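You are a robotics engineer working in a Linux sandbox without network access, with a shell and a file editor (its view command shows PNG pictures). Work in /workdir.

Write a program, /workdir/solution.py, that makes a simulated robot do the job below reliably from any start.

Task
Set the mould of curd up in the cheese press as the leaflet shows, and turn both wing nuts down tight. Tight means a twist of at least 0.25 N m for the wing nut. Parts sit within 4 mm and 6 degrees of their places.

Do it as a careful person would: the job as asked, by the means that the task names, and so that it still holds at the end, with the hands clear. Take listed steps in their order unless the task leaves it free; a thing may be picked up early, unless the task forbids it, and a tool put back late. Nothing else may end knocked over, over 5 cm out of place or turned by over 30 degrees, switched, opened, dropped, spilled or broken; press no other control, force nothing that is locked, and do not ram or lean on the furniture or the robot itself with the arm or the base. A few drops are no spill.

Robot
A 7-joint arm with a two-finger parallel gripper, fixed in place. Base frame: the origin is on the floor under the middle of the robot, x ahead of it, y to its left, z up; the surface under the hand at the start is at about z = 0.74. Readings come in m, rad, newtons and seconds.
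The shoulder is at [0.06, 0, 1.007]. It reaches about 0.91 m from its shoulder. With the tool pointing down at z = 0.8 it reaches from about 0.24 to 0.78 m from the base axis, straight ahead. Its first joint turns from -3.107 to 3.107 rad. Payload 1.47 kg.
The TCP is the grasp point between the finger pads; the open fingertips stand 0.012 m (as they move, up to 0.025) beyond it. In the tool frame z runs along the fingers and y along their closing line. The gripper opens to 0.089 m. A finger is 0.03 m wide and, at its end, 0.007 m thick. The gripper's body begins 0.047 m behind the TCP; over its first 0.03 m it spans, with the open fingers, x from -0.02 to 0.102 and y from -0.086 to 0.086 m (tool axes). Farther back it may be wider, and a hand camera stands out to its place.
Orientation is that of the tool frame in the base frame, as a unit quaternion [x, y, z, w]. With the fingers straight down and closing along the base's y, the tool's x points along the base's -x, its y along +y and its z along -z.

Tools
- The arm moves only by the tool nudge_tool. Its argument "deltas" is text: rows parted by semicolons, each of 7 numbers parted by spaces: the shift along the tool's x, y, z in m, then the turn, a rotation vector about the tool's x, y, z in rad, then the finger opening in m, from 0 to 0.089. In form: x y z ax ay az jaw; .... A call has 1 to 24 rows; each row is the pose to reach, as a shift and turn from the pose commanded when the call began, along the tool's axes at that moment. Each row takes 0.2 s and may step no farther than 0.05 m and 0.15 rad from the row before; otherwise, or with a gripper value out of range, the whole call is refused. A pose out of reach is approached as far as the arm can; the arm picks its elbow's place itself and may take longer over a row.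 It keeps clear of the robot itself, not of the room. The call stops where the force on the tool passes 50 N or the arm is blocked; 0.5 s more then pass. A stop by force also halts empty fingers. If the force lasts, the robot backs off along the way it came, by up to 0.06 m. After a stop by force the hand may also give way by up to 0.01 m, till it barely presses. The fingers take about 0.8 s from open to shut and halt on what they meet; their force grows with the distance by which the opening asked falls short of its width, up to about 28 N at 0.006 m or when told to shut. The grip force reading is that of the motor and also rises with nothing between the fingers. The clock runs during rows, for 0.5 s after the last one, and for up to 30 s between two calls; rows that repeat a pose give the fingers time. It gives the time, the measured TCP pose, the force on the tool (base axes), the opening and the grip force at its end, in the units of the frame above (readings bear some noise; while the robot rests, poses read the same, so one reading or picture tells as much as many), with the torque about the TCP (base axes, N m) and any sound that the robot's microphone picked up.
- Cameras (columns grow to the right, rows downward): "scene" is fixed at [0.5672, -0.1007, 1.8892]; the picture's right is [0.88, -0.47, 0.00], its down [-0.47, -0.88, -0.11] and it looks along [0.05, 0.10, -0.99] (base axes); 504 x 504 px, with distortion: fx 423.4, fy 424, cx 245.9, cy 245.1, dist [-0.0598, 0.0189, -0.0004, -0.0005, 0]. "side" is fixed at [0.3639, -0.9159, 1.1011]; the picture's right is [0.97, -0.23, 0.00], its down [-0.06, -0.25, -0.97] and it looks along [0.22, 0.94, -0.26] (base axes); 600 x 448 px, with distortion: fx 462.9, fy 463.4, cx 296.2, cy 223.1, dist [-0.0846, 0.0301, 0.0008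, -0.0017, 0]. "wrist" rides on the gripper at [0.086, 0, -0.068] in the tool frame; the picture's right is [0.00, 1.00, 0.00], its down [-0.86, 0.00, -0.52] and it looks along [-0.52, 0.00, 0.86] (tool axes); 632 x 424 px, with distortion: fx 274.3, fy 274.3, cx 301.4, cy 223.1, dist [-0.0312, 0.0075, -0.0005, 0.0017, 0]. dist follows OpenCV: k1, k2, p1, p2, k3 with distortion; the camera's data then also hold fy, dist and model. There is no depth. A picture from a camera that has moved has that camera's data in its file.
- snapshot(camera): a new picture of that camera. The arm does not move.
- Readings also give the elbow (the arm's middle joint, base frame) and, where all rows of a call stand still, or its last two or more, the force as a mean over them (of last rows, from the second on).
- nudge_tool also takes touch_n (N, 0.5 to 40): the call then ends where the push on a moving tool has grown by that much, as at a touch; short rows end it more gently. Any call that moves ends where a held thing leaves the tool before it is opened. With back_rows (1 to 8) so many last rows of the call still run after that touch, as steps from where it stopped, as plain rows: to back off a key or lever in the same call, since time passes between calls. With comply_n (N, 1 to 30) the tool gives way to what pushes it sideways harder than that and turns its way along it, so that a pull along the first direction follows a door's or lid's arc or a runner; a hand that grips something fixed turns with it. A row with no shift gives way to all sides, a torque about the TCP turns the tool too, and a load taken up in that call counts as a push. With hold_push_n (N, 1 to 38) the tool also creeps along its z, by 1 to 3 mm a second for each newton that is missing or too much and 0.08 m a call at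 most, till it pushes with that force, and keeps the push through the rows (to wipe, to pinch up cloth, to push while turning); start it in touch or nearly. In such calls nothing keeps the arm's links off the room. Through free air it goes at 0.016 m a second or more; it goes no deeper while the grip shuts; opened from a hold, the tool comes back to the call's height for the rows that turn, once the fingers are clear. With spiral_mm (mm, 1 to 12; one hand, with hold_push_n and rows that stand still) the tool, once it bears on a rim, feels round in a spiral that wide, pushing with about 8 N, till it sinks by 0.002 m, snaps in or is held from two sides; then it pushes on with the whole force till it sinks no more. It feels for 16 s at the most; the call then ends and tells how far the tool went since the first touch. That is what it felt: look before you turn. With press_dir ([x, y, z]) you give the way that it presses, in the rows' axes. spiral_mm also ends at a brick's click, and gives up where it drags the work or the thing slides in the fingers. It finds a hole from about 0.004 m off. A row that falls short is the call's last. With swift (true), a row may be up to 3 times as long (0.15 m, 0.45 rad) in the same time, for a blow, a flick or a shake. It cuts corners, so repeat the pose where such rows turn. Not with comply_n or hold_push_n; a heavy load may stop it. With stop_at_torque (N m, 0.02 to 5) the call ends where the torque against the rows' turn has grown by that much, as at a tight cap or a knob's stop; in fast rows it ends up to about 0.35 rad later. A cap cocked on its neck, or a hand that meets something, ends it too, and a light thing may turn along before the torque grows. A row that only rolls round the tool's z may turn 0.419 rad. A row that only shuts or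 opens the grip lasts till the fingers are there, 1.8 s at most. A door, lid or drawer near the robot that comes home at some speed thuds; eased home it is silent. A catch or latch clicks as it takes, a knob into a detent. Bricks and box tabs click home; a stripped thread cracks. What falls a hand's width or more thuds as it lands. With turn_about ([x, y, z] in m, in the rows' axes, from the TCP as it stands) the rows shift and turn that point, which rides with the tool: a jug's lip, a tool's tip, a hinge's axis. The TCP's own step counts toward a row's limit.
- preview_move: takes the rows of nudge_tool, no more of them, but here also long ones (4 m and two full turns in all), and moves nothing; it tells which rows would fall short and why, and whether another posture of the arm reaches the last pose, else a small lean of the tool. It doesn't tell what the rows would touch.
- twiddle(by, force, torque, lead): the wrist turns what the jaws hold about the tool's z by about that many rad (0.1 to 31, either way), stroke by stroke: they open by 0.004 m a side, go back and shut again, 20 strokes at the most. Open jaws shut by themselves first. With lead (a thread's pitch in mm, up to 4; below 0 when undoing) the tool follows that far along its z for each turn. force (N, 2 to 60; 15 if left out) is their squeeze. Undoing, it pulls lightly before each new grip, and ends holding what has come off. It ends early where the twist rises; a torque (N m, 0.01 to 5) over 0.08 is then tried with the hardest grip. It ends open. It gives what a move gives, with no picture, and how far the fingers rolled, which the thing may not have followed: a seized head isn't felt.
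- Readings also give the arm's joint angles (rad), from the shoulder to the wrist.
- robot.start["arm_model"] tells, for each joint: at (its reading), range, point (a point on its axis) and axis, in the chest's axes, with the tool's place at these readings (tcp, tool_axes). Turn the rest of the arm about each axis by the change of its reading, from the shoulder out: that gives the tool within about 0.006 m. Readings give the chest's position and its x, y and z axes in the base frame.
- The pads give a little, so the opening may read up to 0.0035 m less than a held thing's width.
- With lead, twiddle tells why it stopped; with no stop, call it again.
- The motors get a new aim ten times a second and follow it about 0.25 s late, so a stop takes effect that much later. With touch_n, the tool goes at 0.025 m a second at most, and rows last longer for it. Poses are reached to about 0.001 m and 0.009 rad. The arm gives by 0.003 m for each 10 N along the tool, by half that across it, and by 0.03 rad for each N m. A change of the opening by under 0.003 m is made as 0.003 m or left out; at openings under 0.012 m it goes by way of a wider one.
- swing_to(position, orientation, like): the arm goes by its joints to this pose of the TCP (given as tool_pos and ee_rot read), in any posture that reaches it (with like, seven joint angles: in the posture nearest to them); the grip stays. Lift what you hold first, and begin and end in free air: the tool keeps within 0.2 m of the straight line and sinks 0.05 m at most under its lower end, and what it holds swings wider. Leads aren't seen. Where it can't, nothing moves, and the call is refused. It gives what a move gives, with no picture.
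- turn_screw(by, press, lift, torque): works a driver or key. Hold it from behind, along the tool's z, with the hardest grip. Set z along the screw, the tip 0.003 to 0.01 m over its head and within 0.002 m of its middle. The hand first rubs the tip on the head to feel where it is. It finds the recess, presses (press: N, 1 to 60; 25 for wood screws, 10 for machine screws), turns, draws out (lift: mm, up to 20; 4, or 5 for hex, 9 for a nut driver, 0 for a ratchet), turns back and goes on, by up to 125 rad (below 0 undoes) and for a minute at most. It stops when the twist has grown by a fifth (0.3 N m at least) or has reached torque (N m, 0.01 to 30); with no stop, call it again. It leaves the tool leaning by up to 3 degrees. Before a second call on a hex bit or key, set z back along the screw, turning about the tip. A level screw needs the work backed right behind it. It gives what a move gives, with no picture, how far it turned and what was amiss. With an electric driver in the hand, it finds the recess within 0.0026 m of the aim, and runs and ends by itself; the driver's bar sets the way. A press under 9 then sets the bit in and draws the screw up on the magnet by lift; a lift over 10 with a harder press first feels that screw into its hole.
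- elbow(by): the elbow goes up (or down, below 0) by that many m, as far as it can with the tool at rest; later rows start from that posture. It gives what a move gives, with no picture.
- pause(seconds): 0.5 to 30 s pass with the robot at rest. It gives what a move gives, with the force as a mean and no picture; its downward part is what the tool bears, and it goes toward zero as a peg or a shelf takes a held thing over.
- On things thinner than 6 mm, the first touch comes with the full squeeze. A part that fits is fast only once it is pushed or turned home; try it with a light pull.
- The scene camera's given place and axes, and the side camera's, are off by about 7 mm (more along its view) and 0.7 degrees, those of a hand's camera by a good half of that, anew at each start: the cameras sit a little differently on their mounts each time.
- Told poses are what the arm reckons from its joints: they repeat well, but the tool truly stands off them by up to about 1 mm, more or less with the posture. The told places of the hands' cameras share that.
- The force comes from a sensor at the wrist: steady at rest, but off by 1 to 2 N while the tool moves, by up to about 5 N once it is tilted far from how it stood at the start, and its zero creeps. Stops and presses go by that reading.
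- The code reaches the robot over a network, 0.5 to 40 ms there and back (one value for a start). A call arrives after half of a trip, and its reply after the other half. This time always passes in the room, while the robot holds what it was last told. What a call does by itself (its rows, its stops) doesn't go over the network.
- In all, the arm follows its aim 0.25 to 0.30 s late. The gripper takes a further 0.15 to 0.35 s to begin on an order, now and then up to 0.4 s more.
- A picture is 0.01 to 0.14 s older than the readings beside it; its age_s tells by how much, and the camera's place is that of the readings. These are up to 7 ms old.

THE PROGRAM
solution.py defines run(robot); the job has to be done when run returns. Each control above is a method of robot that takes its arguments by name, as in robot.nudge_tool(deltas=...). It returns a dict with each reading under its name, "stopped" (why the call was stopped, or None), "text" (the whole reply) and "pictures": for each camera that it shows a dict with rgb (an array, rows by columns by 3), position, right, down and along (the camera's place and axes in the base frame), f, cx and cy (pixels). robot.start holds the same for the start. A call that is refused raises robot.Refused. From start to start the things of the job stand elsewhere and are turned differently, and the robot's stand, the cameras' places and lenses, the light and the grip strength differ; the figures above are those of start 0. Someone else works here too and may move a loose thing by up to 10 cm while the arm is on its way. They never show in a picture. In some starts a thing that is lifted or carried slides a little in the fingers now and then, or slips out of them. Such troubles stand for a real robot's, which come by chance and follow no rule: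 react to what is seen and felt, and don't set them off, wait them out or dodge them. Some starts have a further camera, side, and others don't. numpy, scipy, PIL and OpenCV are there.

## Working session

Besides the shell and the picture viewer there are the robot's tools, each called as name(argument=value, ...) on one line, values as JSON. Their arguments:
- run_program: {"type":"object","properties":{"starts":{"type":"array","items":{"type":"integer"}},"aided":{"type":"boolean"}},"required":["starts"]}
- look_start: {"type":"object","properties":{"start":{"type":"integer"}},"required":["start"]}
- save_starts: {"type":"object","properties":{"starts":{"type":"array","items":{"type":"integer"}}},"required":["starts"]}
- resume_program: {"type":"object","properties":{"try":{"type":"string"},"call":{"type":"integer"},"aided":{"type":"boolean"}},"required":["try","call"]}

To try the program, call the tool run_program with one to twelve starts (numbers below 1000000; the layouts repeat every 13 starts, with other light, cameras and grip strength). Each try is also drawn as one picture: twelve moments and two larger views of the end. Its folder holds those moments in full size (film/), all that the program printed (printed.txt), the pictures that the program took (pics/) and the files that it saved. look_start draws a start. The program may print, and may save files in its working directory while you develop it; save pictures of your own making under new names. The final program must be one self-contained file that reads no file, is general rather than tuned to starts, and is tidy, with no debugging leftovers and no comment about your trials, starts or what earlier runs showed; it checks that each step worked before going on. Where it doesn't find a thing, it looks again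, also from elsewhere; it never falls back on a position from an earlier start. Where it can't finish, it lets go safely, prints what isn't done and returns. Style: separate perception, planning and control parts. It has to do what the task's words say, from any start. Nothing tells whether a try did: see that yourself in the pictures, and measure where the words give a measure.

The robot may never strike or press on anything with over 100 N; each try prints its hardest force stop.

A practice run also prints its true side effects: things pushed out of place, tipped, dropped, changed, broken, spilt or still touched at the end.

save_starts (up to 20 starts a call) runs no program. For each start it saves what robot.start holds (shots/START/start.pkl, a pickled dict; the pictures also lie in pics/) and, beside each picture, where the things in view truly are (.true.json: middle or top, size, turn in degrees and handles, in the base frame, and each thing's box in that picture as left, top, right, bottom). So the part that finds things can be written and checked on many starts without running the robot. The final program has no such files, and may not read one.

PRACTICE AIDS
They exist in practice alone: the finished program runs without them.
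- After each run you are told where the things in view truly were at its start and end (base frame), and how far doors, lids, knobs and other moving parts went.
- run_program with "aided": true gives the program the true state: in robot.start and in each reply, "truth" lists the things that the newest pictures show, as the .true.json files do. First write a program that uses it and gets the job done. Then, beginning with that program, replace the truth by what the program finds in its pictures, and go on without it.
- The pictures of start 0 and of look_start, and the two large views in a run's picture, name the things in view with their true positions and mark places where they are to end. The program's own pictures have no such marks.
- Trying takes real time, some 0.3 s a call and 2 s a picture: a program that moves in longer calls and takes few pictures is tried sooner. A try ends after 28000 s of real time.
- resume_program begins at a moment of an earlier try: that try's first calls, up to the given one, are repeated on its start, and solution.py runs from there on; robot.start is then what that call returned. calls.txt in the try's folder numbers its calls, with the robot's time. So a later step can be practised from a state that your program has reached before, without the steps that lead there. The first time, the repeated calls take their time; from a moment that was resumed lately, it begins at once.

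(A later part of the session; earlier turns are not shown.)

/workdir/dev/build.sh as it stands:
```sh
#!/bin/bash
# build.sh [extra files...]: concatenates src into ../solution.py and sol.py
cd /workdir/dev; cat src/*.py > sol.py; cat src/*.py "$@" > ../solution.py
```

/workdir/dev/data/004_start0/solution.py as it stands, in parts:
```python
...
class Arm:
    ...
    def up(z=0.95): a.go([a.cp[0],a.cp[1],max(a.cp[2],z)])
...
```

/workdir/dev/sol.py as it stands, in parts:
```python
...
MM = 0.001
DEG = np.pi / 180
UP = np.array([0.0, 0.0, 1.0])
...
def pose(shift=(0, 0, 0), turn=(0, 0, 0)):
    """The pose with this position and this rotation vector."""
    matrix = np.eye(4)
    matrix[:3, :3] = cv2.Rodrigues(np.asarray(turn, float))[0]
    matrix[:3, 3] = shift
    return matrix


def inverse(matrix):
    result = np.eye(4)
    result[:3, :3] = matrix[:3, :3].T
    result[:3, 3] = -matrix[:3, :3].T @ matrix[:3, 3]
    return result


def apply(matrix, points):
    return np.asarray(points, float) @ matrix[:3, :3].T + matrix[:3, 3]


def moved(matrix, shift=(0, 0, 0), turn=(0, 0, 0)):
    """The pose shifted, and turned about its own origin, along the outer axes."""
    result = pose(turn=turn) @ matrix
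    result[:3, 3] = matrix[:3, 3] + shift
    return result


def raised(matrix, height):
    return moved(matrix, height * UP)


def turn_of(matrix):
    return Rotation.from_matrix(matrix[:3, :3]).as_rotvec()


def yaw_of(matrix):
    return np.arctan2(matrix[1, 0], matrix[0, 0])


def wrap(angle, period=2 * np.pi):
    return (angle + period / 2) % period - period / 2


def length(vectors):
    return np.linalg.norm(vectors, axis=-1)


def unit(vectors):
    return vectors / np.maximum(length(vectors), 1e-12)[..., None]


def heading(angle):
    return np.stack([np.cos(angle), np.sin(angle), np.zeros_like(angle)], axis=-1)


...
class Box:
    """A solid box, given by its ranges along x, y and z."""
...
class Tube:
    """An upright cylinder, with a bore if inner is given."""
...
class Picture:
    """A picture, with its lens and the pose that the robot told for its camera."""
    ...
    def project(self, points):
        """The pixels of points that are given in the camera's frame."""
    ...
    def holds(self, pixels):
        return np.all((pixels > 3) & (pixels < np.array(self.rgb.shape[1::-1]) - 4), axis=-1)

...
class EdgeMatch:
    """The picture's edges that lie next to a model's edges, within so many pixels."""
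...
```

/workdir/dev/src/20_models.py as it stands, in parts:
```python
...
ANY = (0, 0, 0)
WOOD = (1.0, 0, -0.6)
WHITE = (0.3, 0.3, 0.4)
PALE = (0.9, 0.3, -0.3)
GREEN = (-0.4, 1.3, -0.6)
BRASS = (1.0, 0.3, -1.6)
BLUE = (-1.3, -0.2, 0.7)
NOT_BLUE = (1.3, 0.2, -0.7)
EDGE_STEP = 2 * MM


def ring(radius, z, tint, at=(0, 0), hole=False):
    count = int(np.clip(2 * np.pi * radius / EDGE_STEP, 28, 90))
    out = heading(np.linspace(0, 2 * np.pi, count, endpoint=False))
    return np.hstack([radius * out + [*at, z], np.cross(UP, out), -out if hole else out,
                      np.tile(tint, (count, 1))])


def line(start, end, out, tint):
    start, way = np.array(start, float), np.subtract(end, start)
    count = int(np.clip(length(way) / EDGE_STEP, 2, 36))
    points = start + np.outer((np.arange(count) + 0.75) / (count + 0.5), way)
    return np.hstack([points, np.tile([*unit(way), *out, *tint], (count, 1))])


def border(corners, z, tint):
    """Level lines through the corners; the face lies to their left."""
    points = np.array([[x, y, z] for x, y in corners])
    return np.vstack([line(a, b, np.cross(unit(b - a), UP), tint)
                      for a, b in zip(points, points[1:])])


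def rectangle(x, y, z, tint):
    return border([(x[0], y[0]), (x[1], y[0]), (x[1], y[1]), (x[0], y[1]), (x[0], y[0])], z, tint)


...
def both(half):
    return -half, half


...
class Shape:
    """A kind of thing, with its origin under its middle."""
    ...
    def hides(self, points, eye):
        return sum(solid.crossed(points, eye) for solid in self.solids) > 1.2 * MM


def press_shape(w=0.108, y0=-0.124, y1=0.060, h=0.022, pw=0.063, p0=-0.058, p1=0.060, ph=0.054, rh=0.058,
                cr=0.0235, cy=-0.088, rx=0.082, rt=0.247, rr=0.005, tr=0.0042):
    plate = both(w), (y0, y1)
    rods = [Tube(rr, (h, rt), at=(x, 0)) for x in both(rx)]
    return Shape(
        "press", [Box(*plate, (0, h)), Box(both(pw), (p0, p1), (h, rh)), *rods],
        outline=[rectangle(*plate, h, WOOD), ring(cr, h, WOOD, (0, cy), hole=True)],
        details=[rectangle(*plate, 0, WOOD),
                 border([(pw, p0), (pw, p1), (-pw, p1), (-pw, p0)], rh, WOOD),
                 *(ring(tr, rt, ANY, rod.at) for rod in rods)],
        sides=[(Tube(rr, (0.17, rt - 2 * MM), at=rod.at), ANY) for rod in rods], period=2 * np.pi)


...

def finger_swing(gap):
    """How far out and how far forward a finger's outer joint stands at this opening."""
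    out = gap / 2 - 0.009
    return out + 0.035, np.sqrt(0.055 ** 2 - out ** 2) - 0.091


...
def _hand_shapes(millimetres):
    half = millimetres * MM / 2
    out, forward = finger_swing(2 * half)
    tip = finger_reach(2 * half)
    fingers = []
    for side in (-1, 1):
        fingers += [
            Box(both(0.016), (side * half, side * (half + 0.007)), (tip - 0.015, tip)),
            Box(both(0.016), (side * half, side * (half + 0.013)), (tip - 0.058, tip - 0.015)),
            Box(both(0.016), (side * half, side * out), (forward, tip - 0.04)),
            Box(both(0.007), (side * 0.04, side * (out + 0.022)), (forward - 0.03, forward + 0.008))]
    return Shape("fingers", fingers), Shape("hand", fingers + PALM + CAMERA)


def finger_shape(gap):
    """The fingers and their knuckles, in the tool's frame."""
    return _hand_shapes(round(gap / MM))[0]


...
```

View /workdir/view/a.png

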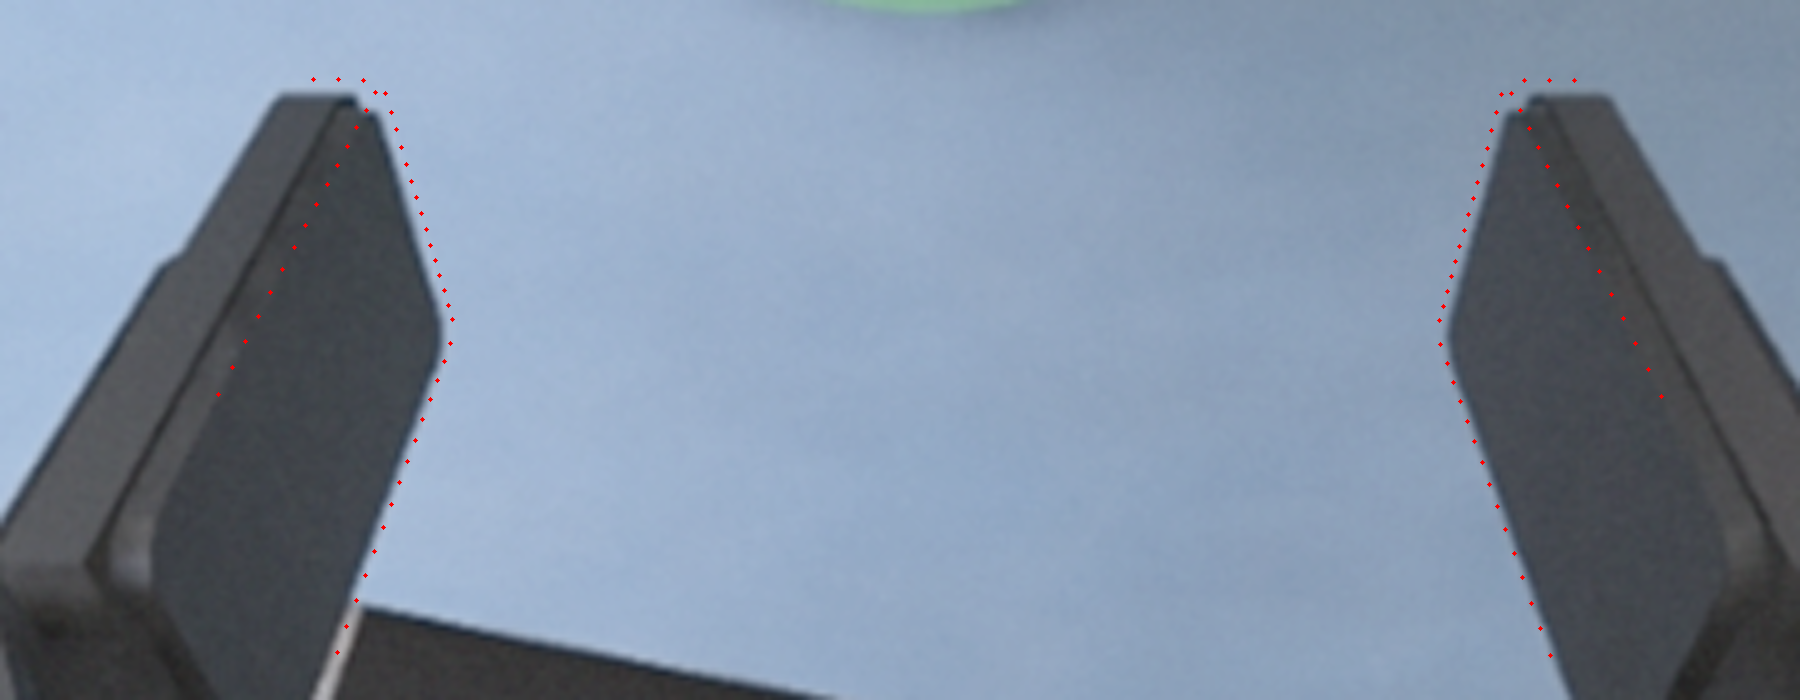

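```bash
cd /workdir/dev; cp src/20_models.py old_models_param.py; python3 - <<'E'
s=open('src/20_models.py').read()
i=s.index('def press_shape'); j=s.index('def finger_swing')
s=s[:i]+'''# The press has its origin on the table midway between its rods, x along their line and
# y toward its back.
ROD_X, ROD_RADIUS, ROD_TOP = 0.082, 0.005, 0.247
PLATE_TOP, RECESS_Y, RECESS_FLOOR = 0.0215, -0.088, 0.0175
PLINTH_TOP, PLINTH_RIM = 0.052, 0.056
TRAY_FLOOR, TRAY_LUGS = 0.003, 0.009
FOLLOWER_DISC = 0.012


def _press():
    plate = both(0.108), (-0.122, 0.062)
    x, y = 0.0635, 0.0595
    rods = [Tube(ROD_RADIUS, (PLATE_TOP, ROD_TOP), at=(at, 0)) for at in both(ROD_X)]
    return Shape(
        "press", [Box(*plate, (0, PLATE_TOP)), Box(both(x), both(y), (PLATE_TOP, PLINTH_TOP)), *rods],
        outline=[rectangle(*plate, PLATE_TOP, WOOD),
                 ring(0.0235, PLATE_TOP, WOOD, (0, RECESS_Y), hole=True),
                 border([(x, -y), (x, y), (-x, y), (-x, -y)], PLINTH_RIM, WOOD)],
        details=[rectangle(*plate, 0, WOOD), *(ring(0.0041, ROD_TOP, ANY, rod.at) for rod in rods)],
        sides=[(Tube(0.0046, (0.19, ROD_TOP - 2 * MM), at=rod.at), ANY) for rod in rods],
        period=2 * np.pi)


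def _leaflet():
    half, depth, top = 0.21, 0.14, 0.265
    steps = [Box(both(half), (depth * k / 10, depth + 0.02), (top * k / 10, top * (k + 1) / 10))
             for k in range(10)]
    slopes = [line((x, 0, 0), (x, depth / 2, top / 2), (np.sign(x), 0, 0), PALE)[::3]
              for x in both(half)]
    return Shape("leaflet", steps, outline=[border([(-half, 0), (half, 0)], MM, PALE), *slopes],
                 period=2 * np.pi)


def _board():
    face, top = (both(0.115), both(0.045)), 0.008
    return Shape("peg board", [Box(*face, (0, top))], outline=[rectangle(*face, top, WOOD)],
                 period=np.pi)


def _cup():
    wall = Tube(0.0222, (0, 0.033), 0.0205)
    return Shape("whey cup", [wall], outline=[ring(0.0205, 0.033, NOT_BLUE)],
                 details=[ring(0.022, 0.001, BLUE)], sides=[(wall, BLUE)])


def _tray():
    x, y, top, spout, lip = 0.056, 0.052, 0.0176, 0.012, -0.078
    corners = [(spout, lip), (spout, -y), (x, -y), (x, y), (-x, y), (-x, -y), (-spout, -y),
               (-spout, lip)]
    walls = [Box((side * x, side * (x - 3 * MM)), both(y), (0, top)) for side in (-1, 1)]
    walls += [Box(both(x), (side * y, side * (y - 3 * MM)), (0, top)) for side in (-1, 1)]
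    return Shape("whey tray", [Box(both(x), both(y), (0, TRAY_FLOOR)), *walls,
                               Box(both(spout), (lip, -y), (0, top))],
                 outline=[border(corners, top, PALE)], period=2 * np.pi)


def _mould():
    wall = Tube(0.041, (0, 0.072), 0.0385)
    return Shape("mould", [wall, Tube(0.0385, (0, 0.03))], outline=[ring(0.0411, 0.072, PALE)],
                 details=[ring(0.0385, 0.072, WHITE, hole=True), ring(0.0408, 0.002, ANY)],
                 sides=[(wall, ANY)])


def _follower():
    knob = Tube(0.009, (FOLLOWER_DISC, 0.033))
    return Shape("follower", [Tube(0.037, (0, FOLLOWER_DISC)), knob, Tube(0.007, (0.033, 0.036))],
                 outline=[ring(0.0368, FOLLOWER_DISC, GREEN)],
                 details=[ring(0.0069, 0.036, ANY), ring(0.0368, 0.002, GREEN)], sides=[(knob, ANY)])


def _block():
    wall = Tube(0.025, (0, 0.048), 0.0115)
    return Shape("pusher block", [wall],
                 outline=[ring(0.025, 0.048, WOOD), ring(0.0095, 0.046, WOOD, hole=True)],
                 details=[ring(0.025, 0, WOOD)], sides=[(wall, WOOD)])


def _bar():
    face, top = (both(0.102), both(0.017)), 0.016
    holes = [ring(0.0058, top, WOOD, (x, 0), hole=True) for x in both(ROD_X)]
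    return Shape("press bar", [Box(*face, (0, top))], outline=[rectangle(*face, top, WOOD), *holes],
                 details=[rectangle(*face, 0, WOOD)], period=np.pi)


def _spring():
    coil = Tube(0.0112, (0, 0.037), 0.0084)
    return Shape("spring", [coil, Tube(0.0097, (0.039, 0.04), 0.009)],
                 outline=[ring(0.0104, 0.0384, WHITE), ring(0.0084, 0.0384, WHITE, hole=True)],
                 sides=[(coil, ANY)])


def _washer():
    return Shape("washer", [Tube(0.015, (0, 0.008), 0.0068)],
                 outline=[ring(0.0151, 0.008, WHITE), ring(0.0053, 0.007, WHITE, hole=True)])


def _nut():
    hub, half = Tube(0.0105, (0, 0.0147), 0.0055), 0.00225
    ridge = [(0.0105, 0.0147), (0.0173, 0.026), (0.0235, 0.026), (0.026, 0.022)]
    ridges = [line((end * a[0], side * half, a[1]), (end * b[0], side * half, b[1]), (0, side, 0), ANY)
              for end, side in product((-1, 1), (-1, 1)) for a, b in zip(ridge, ridge[1:])]
    wings = [Box((end * near, end * far), both(half), z) for end in (-1, 1)
             for near, far, z in [(0.0105, 0.0173, (0.003, 0.0147)), (0.0173, 0.026, (0.008, 0.022)),
                                  (0.0173, 0.0235, (0.022, 0.026))]]
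    return Shape("wing nut", [hub, *wings],
                 outline=[ring(0.0105, 0.0147, BRASS), ring(0.0055, 0.0147, WOOD, hole=True)],
                 details=ridges, sides=[(hub, ANY)], period=np.pi)


PRESS, LEAFLET, BOARD = _press(), _leaflet(), _board()
CUP, TRAY, MOULD, FOLLOWER, BLOCK = _cup(), _tray(), _mould(), _follower(), _block()
BAR, SPRING, WASHER, NUT = _bar(), _spring(), _washer(), _nut()


'''+s[j:]
s=s.replace('''    fingers = []
    for side in (-1, 1):
''','''    fingers, rims = [], []
    for side in (-1, 1):
        y, end = side * (half + FY), tip - FZ
        rims += [line((-FX, y, end - 0.03), (-FX, y, end - 0.003), (-1, 0, 0), DARK),
                 line((-0.012, y, end), (0.012, y, end), (0, 0, 1), DARK),
                 line((0.016, y + side * 0.002, end + FT), (0.016, y + side * 0.006, end + FT), (0, 0, 1), DARK)]
''').replace('Shape("fingers", fingers)','Shape("fingers", fingers, details=rims)').replace('NOT_BLUE = (1.3, 0.2, -0.7)','NOT_BLUE = (1.3, 0.2, -0.7)\nDARK = (-0.3, -0.3, -0.4)\nFX, FY, FZ, FT = 0.0145, 0.0003, 0.0012, 0.0')
open('src/20_models.py','w').write(s)
E
cat > src/35_eye.py <<'E'
@dataclass(eq=False)
class Thing:
    shape: Shape
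    pose: np.ndarray

    @property
    def place(self):
        return self.pose[:3, 3]


@dataclass
class Sight:
    """A model in a picture. Given the unknowns, where() gives its pose in the camera's frame."""
    picture: Picture
    shape: Shape
    where: object
    screens: list = ()          # things, in the camera's frame, that may stand before it

    def match(self, unknowns, reach):
        to_camera = self.where(unknowns)
        edges = self.shape.edges(inverse(to_camera)[:3, 3])
        points = apply(to_camera, edges[:, :3])
        seen = (points[:, 2] > 0.02) & self.picture.holds(self.picture.project(points))
        for screen in [Thing(self.shape, to_camera), *self.screens]:
            back = inverse(screen.pose)
            seen[seen] = ~screen.shape.hides(apply(back, points[seen]), back[:3, 3])
        return EdgeMatch(self.picture, edges[seen], to_camera, reach) if seen.sum() > 7 else None


def adjust(sights, spread, reaches, start=None):
    """The unknowns that lay the models on the pictures' edges, and the share that then agrees.

    Each unknown is expected within its spread of zero. The search narrows through the reaches.
    """
    spread = np.asarray(spread, float)
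    unknowns = np.zeros(len(spread)) if start is None else np.array(start, float)
    free = np.flatnonzero(spread)
    probes = 1e-6 * np.eye(len(spread))[free]
    for reach in reaches:
        pairs = [(sight, match) for sight in sights if (match := sight.match(unknowns, reach))]
        if not pairs:
            return unknowns, 0.0

        def misses(values):
            return np.concatenate([match.misses(sight.where(values)) for sight, match in pairs])

        trust = np.concatenate([match.weight for _, match in pairs])
        miss = misses(unknowns)
        slopes = np.array([misses(unknowns + probe) - miss for probe in probes]).T * 1e6
        step = np.zeros(len(free))
        for _ in range(5):
            weight = trust ** 2 / (1 + ((miss + slopes @ step) / (0.25 * reach)) ** 2)
            pull = spread[free] ** -2.0
            step = -np.linalg.solve((slopes.T * weight) @ slopes + np.diag(pull),
                                    (slopes.T * weight) @ miss + pull * unknowns[free])
        unknowns[free] += step
    agrees = np.concatenate([match.agrees(sight.where(unknowns)) for sight, match in pairs])
    return unknowns, agrees.sum() / max(len(agrees), 40)


def on_level(shape):
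    """How far a thing that stands on a level top may be off a rough pose."""
    return [0.01, 0.01, 0, 0, 0, 0.2 if shape.period else 0]


class Eye:
    """Finds and measures things in the wrist camera's pictures."""

    def __init__(self):
        self.correction = np.eye(4)     # the true camera in the frame of the told one

    def camera(self, picture):
        return picture.told @ self.correction

    def _screens(self, picture, things):
        back = inverse(self.camera(picture))
        things = [*things, Thing(finger_shape(picture.gap), picture.tool)]
        return [Thing(thing.shape, back @ thing.pose) for thing in things]

    def measure(self, shape, rough, pictures, others=(), spread=None, reaches=(5, 3, 2)):
        """The pose of a thing near a rough one, and the share of its edges that were seen."""
        def sight(picture):
            back = inverse(self.camera(picture))
            return Sight(picture, shape, lambda x: back @ moved(rough, x[:3], x[3:]),
                         self._screens(picture, others))

        change, share = adjust([sight(picture) for picture in pictures],
                               on_level(shape) if spread is None else spread, reaches)
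        return moved(rough, change[:3], change[3:]), share

    def align_on_fingers(self, pictures):
        """Finds roughly where the camera sits on the hand from the open fingers."""
        sights = [self._finger_sight(picture) for picture in pictures]
        tries = [adjust(sights, [0.01] * 3 + [0] * 3, (16, 10, 5, 3, 2), [x, y, 0, 0, 0, 0])
                 for x, y in product((-0.005, 0, 0.005), repeat=2)]
        self.correction = pose(max(tries, key=lambda found: found[1])[0][:3])

    def _finger_sight(self, picture):
        tool = inverse(self.camera(picture)) @ picture.tool
        return Sight(picture, finger_shape(picture.gap), lambda x: inverse(pose(x[:3], x[3:6])) @ tool)

    def calibrate(self, press, pictures):
        """Finds the camera's mount and the press together, from pictures taken all round it."""
        def sight(picture):
            back = inverse(self.camera(picture))
            return Sight(picture, PRESS,
                         lambda x: inverse(pose(x[:3], x[3:6])) @ back @ moved(press, x[6:9], x[9] * UP),
                         self._screens(picture, ()))

        sights = [sight(picture) for picture in pictures]
        if FINGERS:
            sights += [self._finger_sight(picture) for picture in pictures]
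        change, share = adjust(sights, [0.003] * 3 + [0.01] * 3 + [0.01] * 3 + [0.1], (7, 5, 3, 2, 2))
        self.correction = self.correction @ pose(change[:3], change[3:6])
        return moved(press, change[6:9], change[9] * UP), share

    def _slopes(self, picture, grid, z, tint):
        """How a tint falls along x and y, softly capped, in the picture laid on a level plane."""
        points = apply(inverse(self.camera(picture)), grid + z * UP)
        pixels = picture.project(points)
        colours = picture.colours(pixels)
        plain = cv2.GaussianBlur(colours @ np.float32(tint), (0, 0), 0.8)
        light = cv2.GaussianBlur(colours.mean(axis=2), (0, 0), 2) + 40
        along_y, along_x = np.gradient(-plain)
        scale = (picture.holds(pixels) & (points[..., 2] > 0.02)) / (np.hypot(along_x, along_y) + 0.05 * light)
        return np.float32(along_x * scale), np.float32(along_y * scale)

    def propose(self, shape, picture, centre, radius, count):
        """Level poses around the centre, at its height, where the shape's outline fits best."""
        cell = float(np.clip(shape.radius / 25, 1.0 * MM, 5 * MM))
        margin = int(shape.radius / cell) + 2
        span = np.arange(-int(radius / cell) - margin, int(radius / cell) + margin + 1) * cell
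        grid = np.stack([*np.meshgrid(span, span), np.zeros((len(span),) * 2)], axis=-1) + centre
        outline = np.vstack(shape.outline)
        outline = outline[::max(1, len(outline) // 45)]
        planes = [(round(row[2], 4), tuple(row[9:])) for row in outline]
        slopes = {plane: self._slopes(picture, grid, *plane) for plane in set(planes)}

        size = len(span) - 2 * margin
        best, best_yaw = np.full((size, size), -np.inf, np.float32), np.zeros((size, size))
        for yaw in np.arange(0, shape.period or 1e-3, 1.6 * cell / shape.radius):
            turn = pose(turn=yaw * UP)
            cells = np.rint(apply(turn, outline[:, :3])[:, :2] / cell).astype(int) + margin
            score = np.zeros((size, size), np.float32)
            for (x, y), out, plane in zip(cells, apply(turn, outline[:, 6:9]), planes):
                for slope, share in zip(slopes[plane], out):
                    cv2.scaleAdd(slope[y:y + size, x:x + size], share, score, score)
            best_yaw[score > best] = yaw
            np.maximum(best, score, out=best)

        poses = []
        for _ in range(count):
            y, x = np.unravel_index(best.argmax(), best.shape)
            if best[y, x] < 0.15 * len(outline):
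                break
            poses.append(pose(grid[y + margin, x + margin], best_yaw[y, x] * UP))
            cv2.circle(best, (int(x), int(y)), 6, -1.0, -1)
        return poses

    def search(self, shape, pictures, centre, radius, others=(), count=4):
        """Where such a thing may stand within the radius: (pose, share) pairs, best first."""
        found = [self.measure(shape, rough, pictures, others) for picture in pictures
                 for rough in self.propose(shape, picture, centre, radius, count)]
        return sorted(found, key=lambda pair: -pair[1])


E
cat > src/40_planning.py <<'E'
# ======================================================================================
# Planning
# ======================================================================================

FINGERS_DOWN = np.diag([1.0, -1.0, -1.0, 1.0])


def tool_pose(place, azimuth, tilt=0.0):
    """The camera stands toward the azimuth; with a tilt the fingers point that way too."""
    return pose(place, azimuth * UP) @ pose(turn=(0, -tilt, 0)) @ FINGERS_DOWN


class Reach:
    """What the arm reaches, and where its wrist and forearm then are, with the elbow up."""

    def __init__(self, start):
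        model = start["arm_model"]
        points, axes = np.array(model["point"]), np.array(model["axis"])
        self.shoulder = start["chest position"] + points[1] @ np.array(start["chest axes"])
        self.upper_arm = length(points[3] - points[1])
        self.forearm = length(points[5] - points[3])
        self.hand = (model["tcp"] - points[5]) @ axes[6]
        self.crank = length(np.cross(model["tcp"] - points[5], axes[6]))

    def bearing(self, place):
        return np.arctan2(place[1] - self.shoulder[1], place[0] - self.shoulder[0])

    def attitude(self, tool):
        """The tool's lean, as a level rotation vector, and its roll away from the arm's line."""
        axis = np.cross(-UP, tool[:3, 2])
        lean = unit(axis) * np.arctan2(length(axis), -tool[2, 2])
        return lean, wrap(yaw_of(pose(turn=-lean) @ tool) - self.bearing(tool[:3, 3]))

    def between(self, start, end, stride, turn):
        """Poses on the straight way to the end; the wrist rolls the way that its joint allows."""
        (lean, roll), (end_lean, end_roll) = self.attitude(start), self.attitude(end)
        azimuth = roll + self.bearing(start[:3, 3])
        swing = end_roll + self.bearing(end[:3, 3]) - azimuth
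        way = end[:3, 3] - start[:3, 3]
        count = max(length(way) / stride, (abs(swing) + length(end_lean - lean)) / turn)
        return [pose(start[:3, 3] + share * way, lean + share * (end_lean - lean))
                @ tool_pose((0, 0, 0), azimuth + share * swing)
                for share in np.linspace(0, 1, int(count) + 2)[1:]]

    def wrist(self, tool):
        """The wrist's centre and the axis about which it bends, toward the arm's left."""
        back = tool[:3, 3] - self.hand * tool[:3, 2]
        axis = unit(np.cross(back - self.shoulder, tool[:3, 2]))
        return back - self.crank * np.cross(tool[:3, 2], axis), axis

    def spare(self, tool):
        """By how much the arm could still stretch at this pose."""
        return self.upper_arm + self.forearm - length(self.wrist(tool)[0] - self.shoulder)


E
cat > src/50_arm.py <<'E'
# ======================================================================================
# Control: moves
# ======================================================================================

WIDE_OPEN = 0.089


class Arm:
    """Moves the tool to poses in the base frame and keeps the newest readings."""
    MOST_ROWS = 24

    def __init__(self, robot):
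        self.robot, self.reach = robot, Reach(robot.start)
        self.opening = WIDE_OPEN
        self._note(robot.start)

    def _note(self, reply):
        self.tool = pose(reply["tool_pos"], Rotation.from_quat(reply["ee_rot"]).as_rotvec())
        self.force, self.moment = np.array(reply["force"]), np.array(reply["moment"])
        self.gap, self.joints = reply["finger_gap"], np.array(reply["joint angles"])
        return reply["stopped"]

    def follow(self, poses, **options):
        """Goes through the poses, one row each. Gives the reason if it was stopped."""
        for first in range(0, len(poses), self.MOST_ROWS):
            steps = [inverse(self.tool) @ target for target in poses[first:first + self.MOST_ROWS]]
            rows = [[*step[:3, 3], *turn_of(step), self.opening] for step in steps]
            text = "; ".join(" ".join(f"{value:.5f}" for value in row) for row in rows)
            if stopped := self._note(self.robot.nudge_tool(deltas=text, **options)):
                return stopped
        return None

    def go(self, *targets, stride=0.04, turn=0.13, rest=1, **options):
        poses, start = [], self.tool
        for target in targets:
            poses += self.reach.between(start, target, stride, turn)
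            start = target
        return self.follow(poses + [start] * rest, **options)

    def picture(self):
        return Picture(self.robot.snapshot(camera="wrist")["pictures"]["wrist"], self.tool, self.gap)


E
cat > t4.py <<'E'
def run(robot):
    import pickle
    a=Arm(robot); T={}; out=[]
    for t in robot.start['truth']: T.setdefault(t['name'],[]).append(t)
    def snap(tag):
        o=robot.snapshot(camera='wrist'); out.append((tag,o['pictures']['wrist'],a.tool,a.gap)); print(tag,np.round(a.joints,2))
        for t in o['truth']:
            if not any(u['centre']==t['centre'] for u in T.get(t['name'],[])): T.setdefault(t['name'],[]).append(t)
    S=a.reach.shoulder*[1,1,0]
    first=raised(a.tool,1.09-a.tool[2,3])
    bs=[-28,8,40]
    if a.tool[1,3]>0: bs=bs[::-1]
    for b in bs:
        tg=tool_pose(S+0.52*heading(b*DEG)+1.09*UP,b*DEG,25*DEG)
        a.go(*([first] if b==bs[0] else []),tg); snap('survey')
    t=T['cheese press base'][0]; P=pose([*t['centre'][:2],0.74],t['yaw']*DEG*UP)@pose([0,0.03,0]); f=yaw_of(P)+np.pi/2
    c=apply(P,[0,-0.03,0.30])
    for az,tilt,d in [(100,0,0),(0,0,0),(-100,0,0),(0,30,-0.03)]:
        a.go(tool_pose(c+d*P[:3,1],f+az*DEG,tilt*DEG)); snap('cal')
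    t=T['peg board'][0]; c=np.array(t['centre']); b=a.reach.bearing(c)
    for db in (0,1):
        tg=tool_pose([*(c-(0.05+0.02*db)*heading(b)+0.08*db*heading(b-np.pi/2))[:2],0.90],b,25*DEG)
        a.go(*([raised(tg,0.14)] if db==0 else []),tg); snap('board')
    pickle.dump((T,out),open('rec.pkl','wb'))
E
./build.sh t4.py
```

```text
(no output)
```

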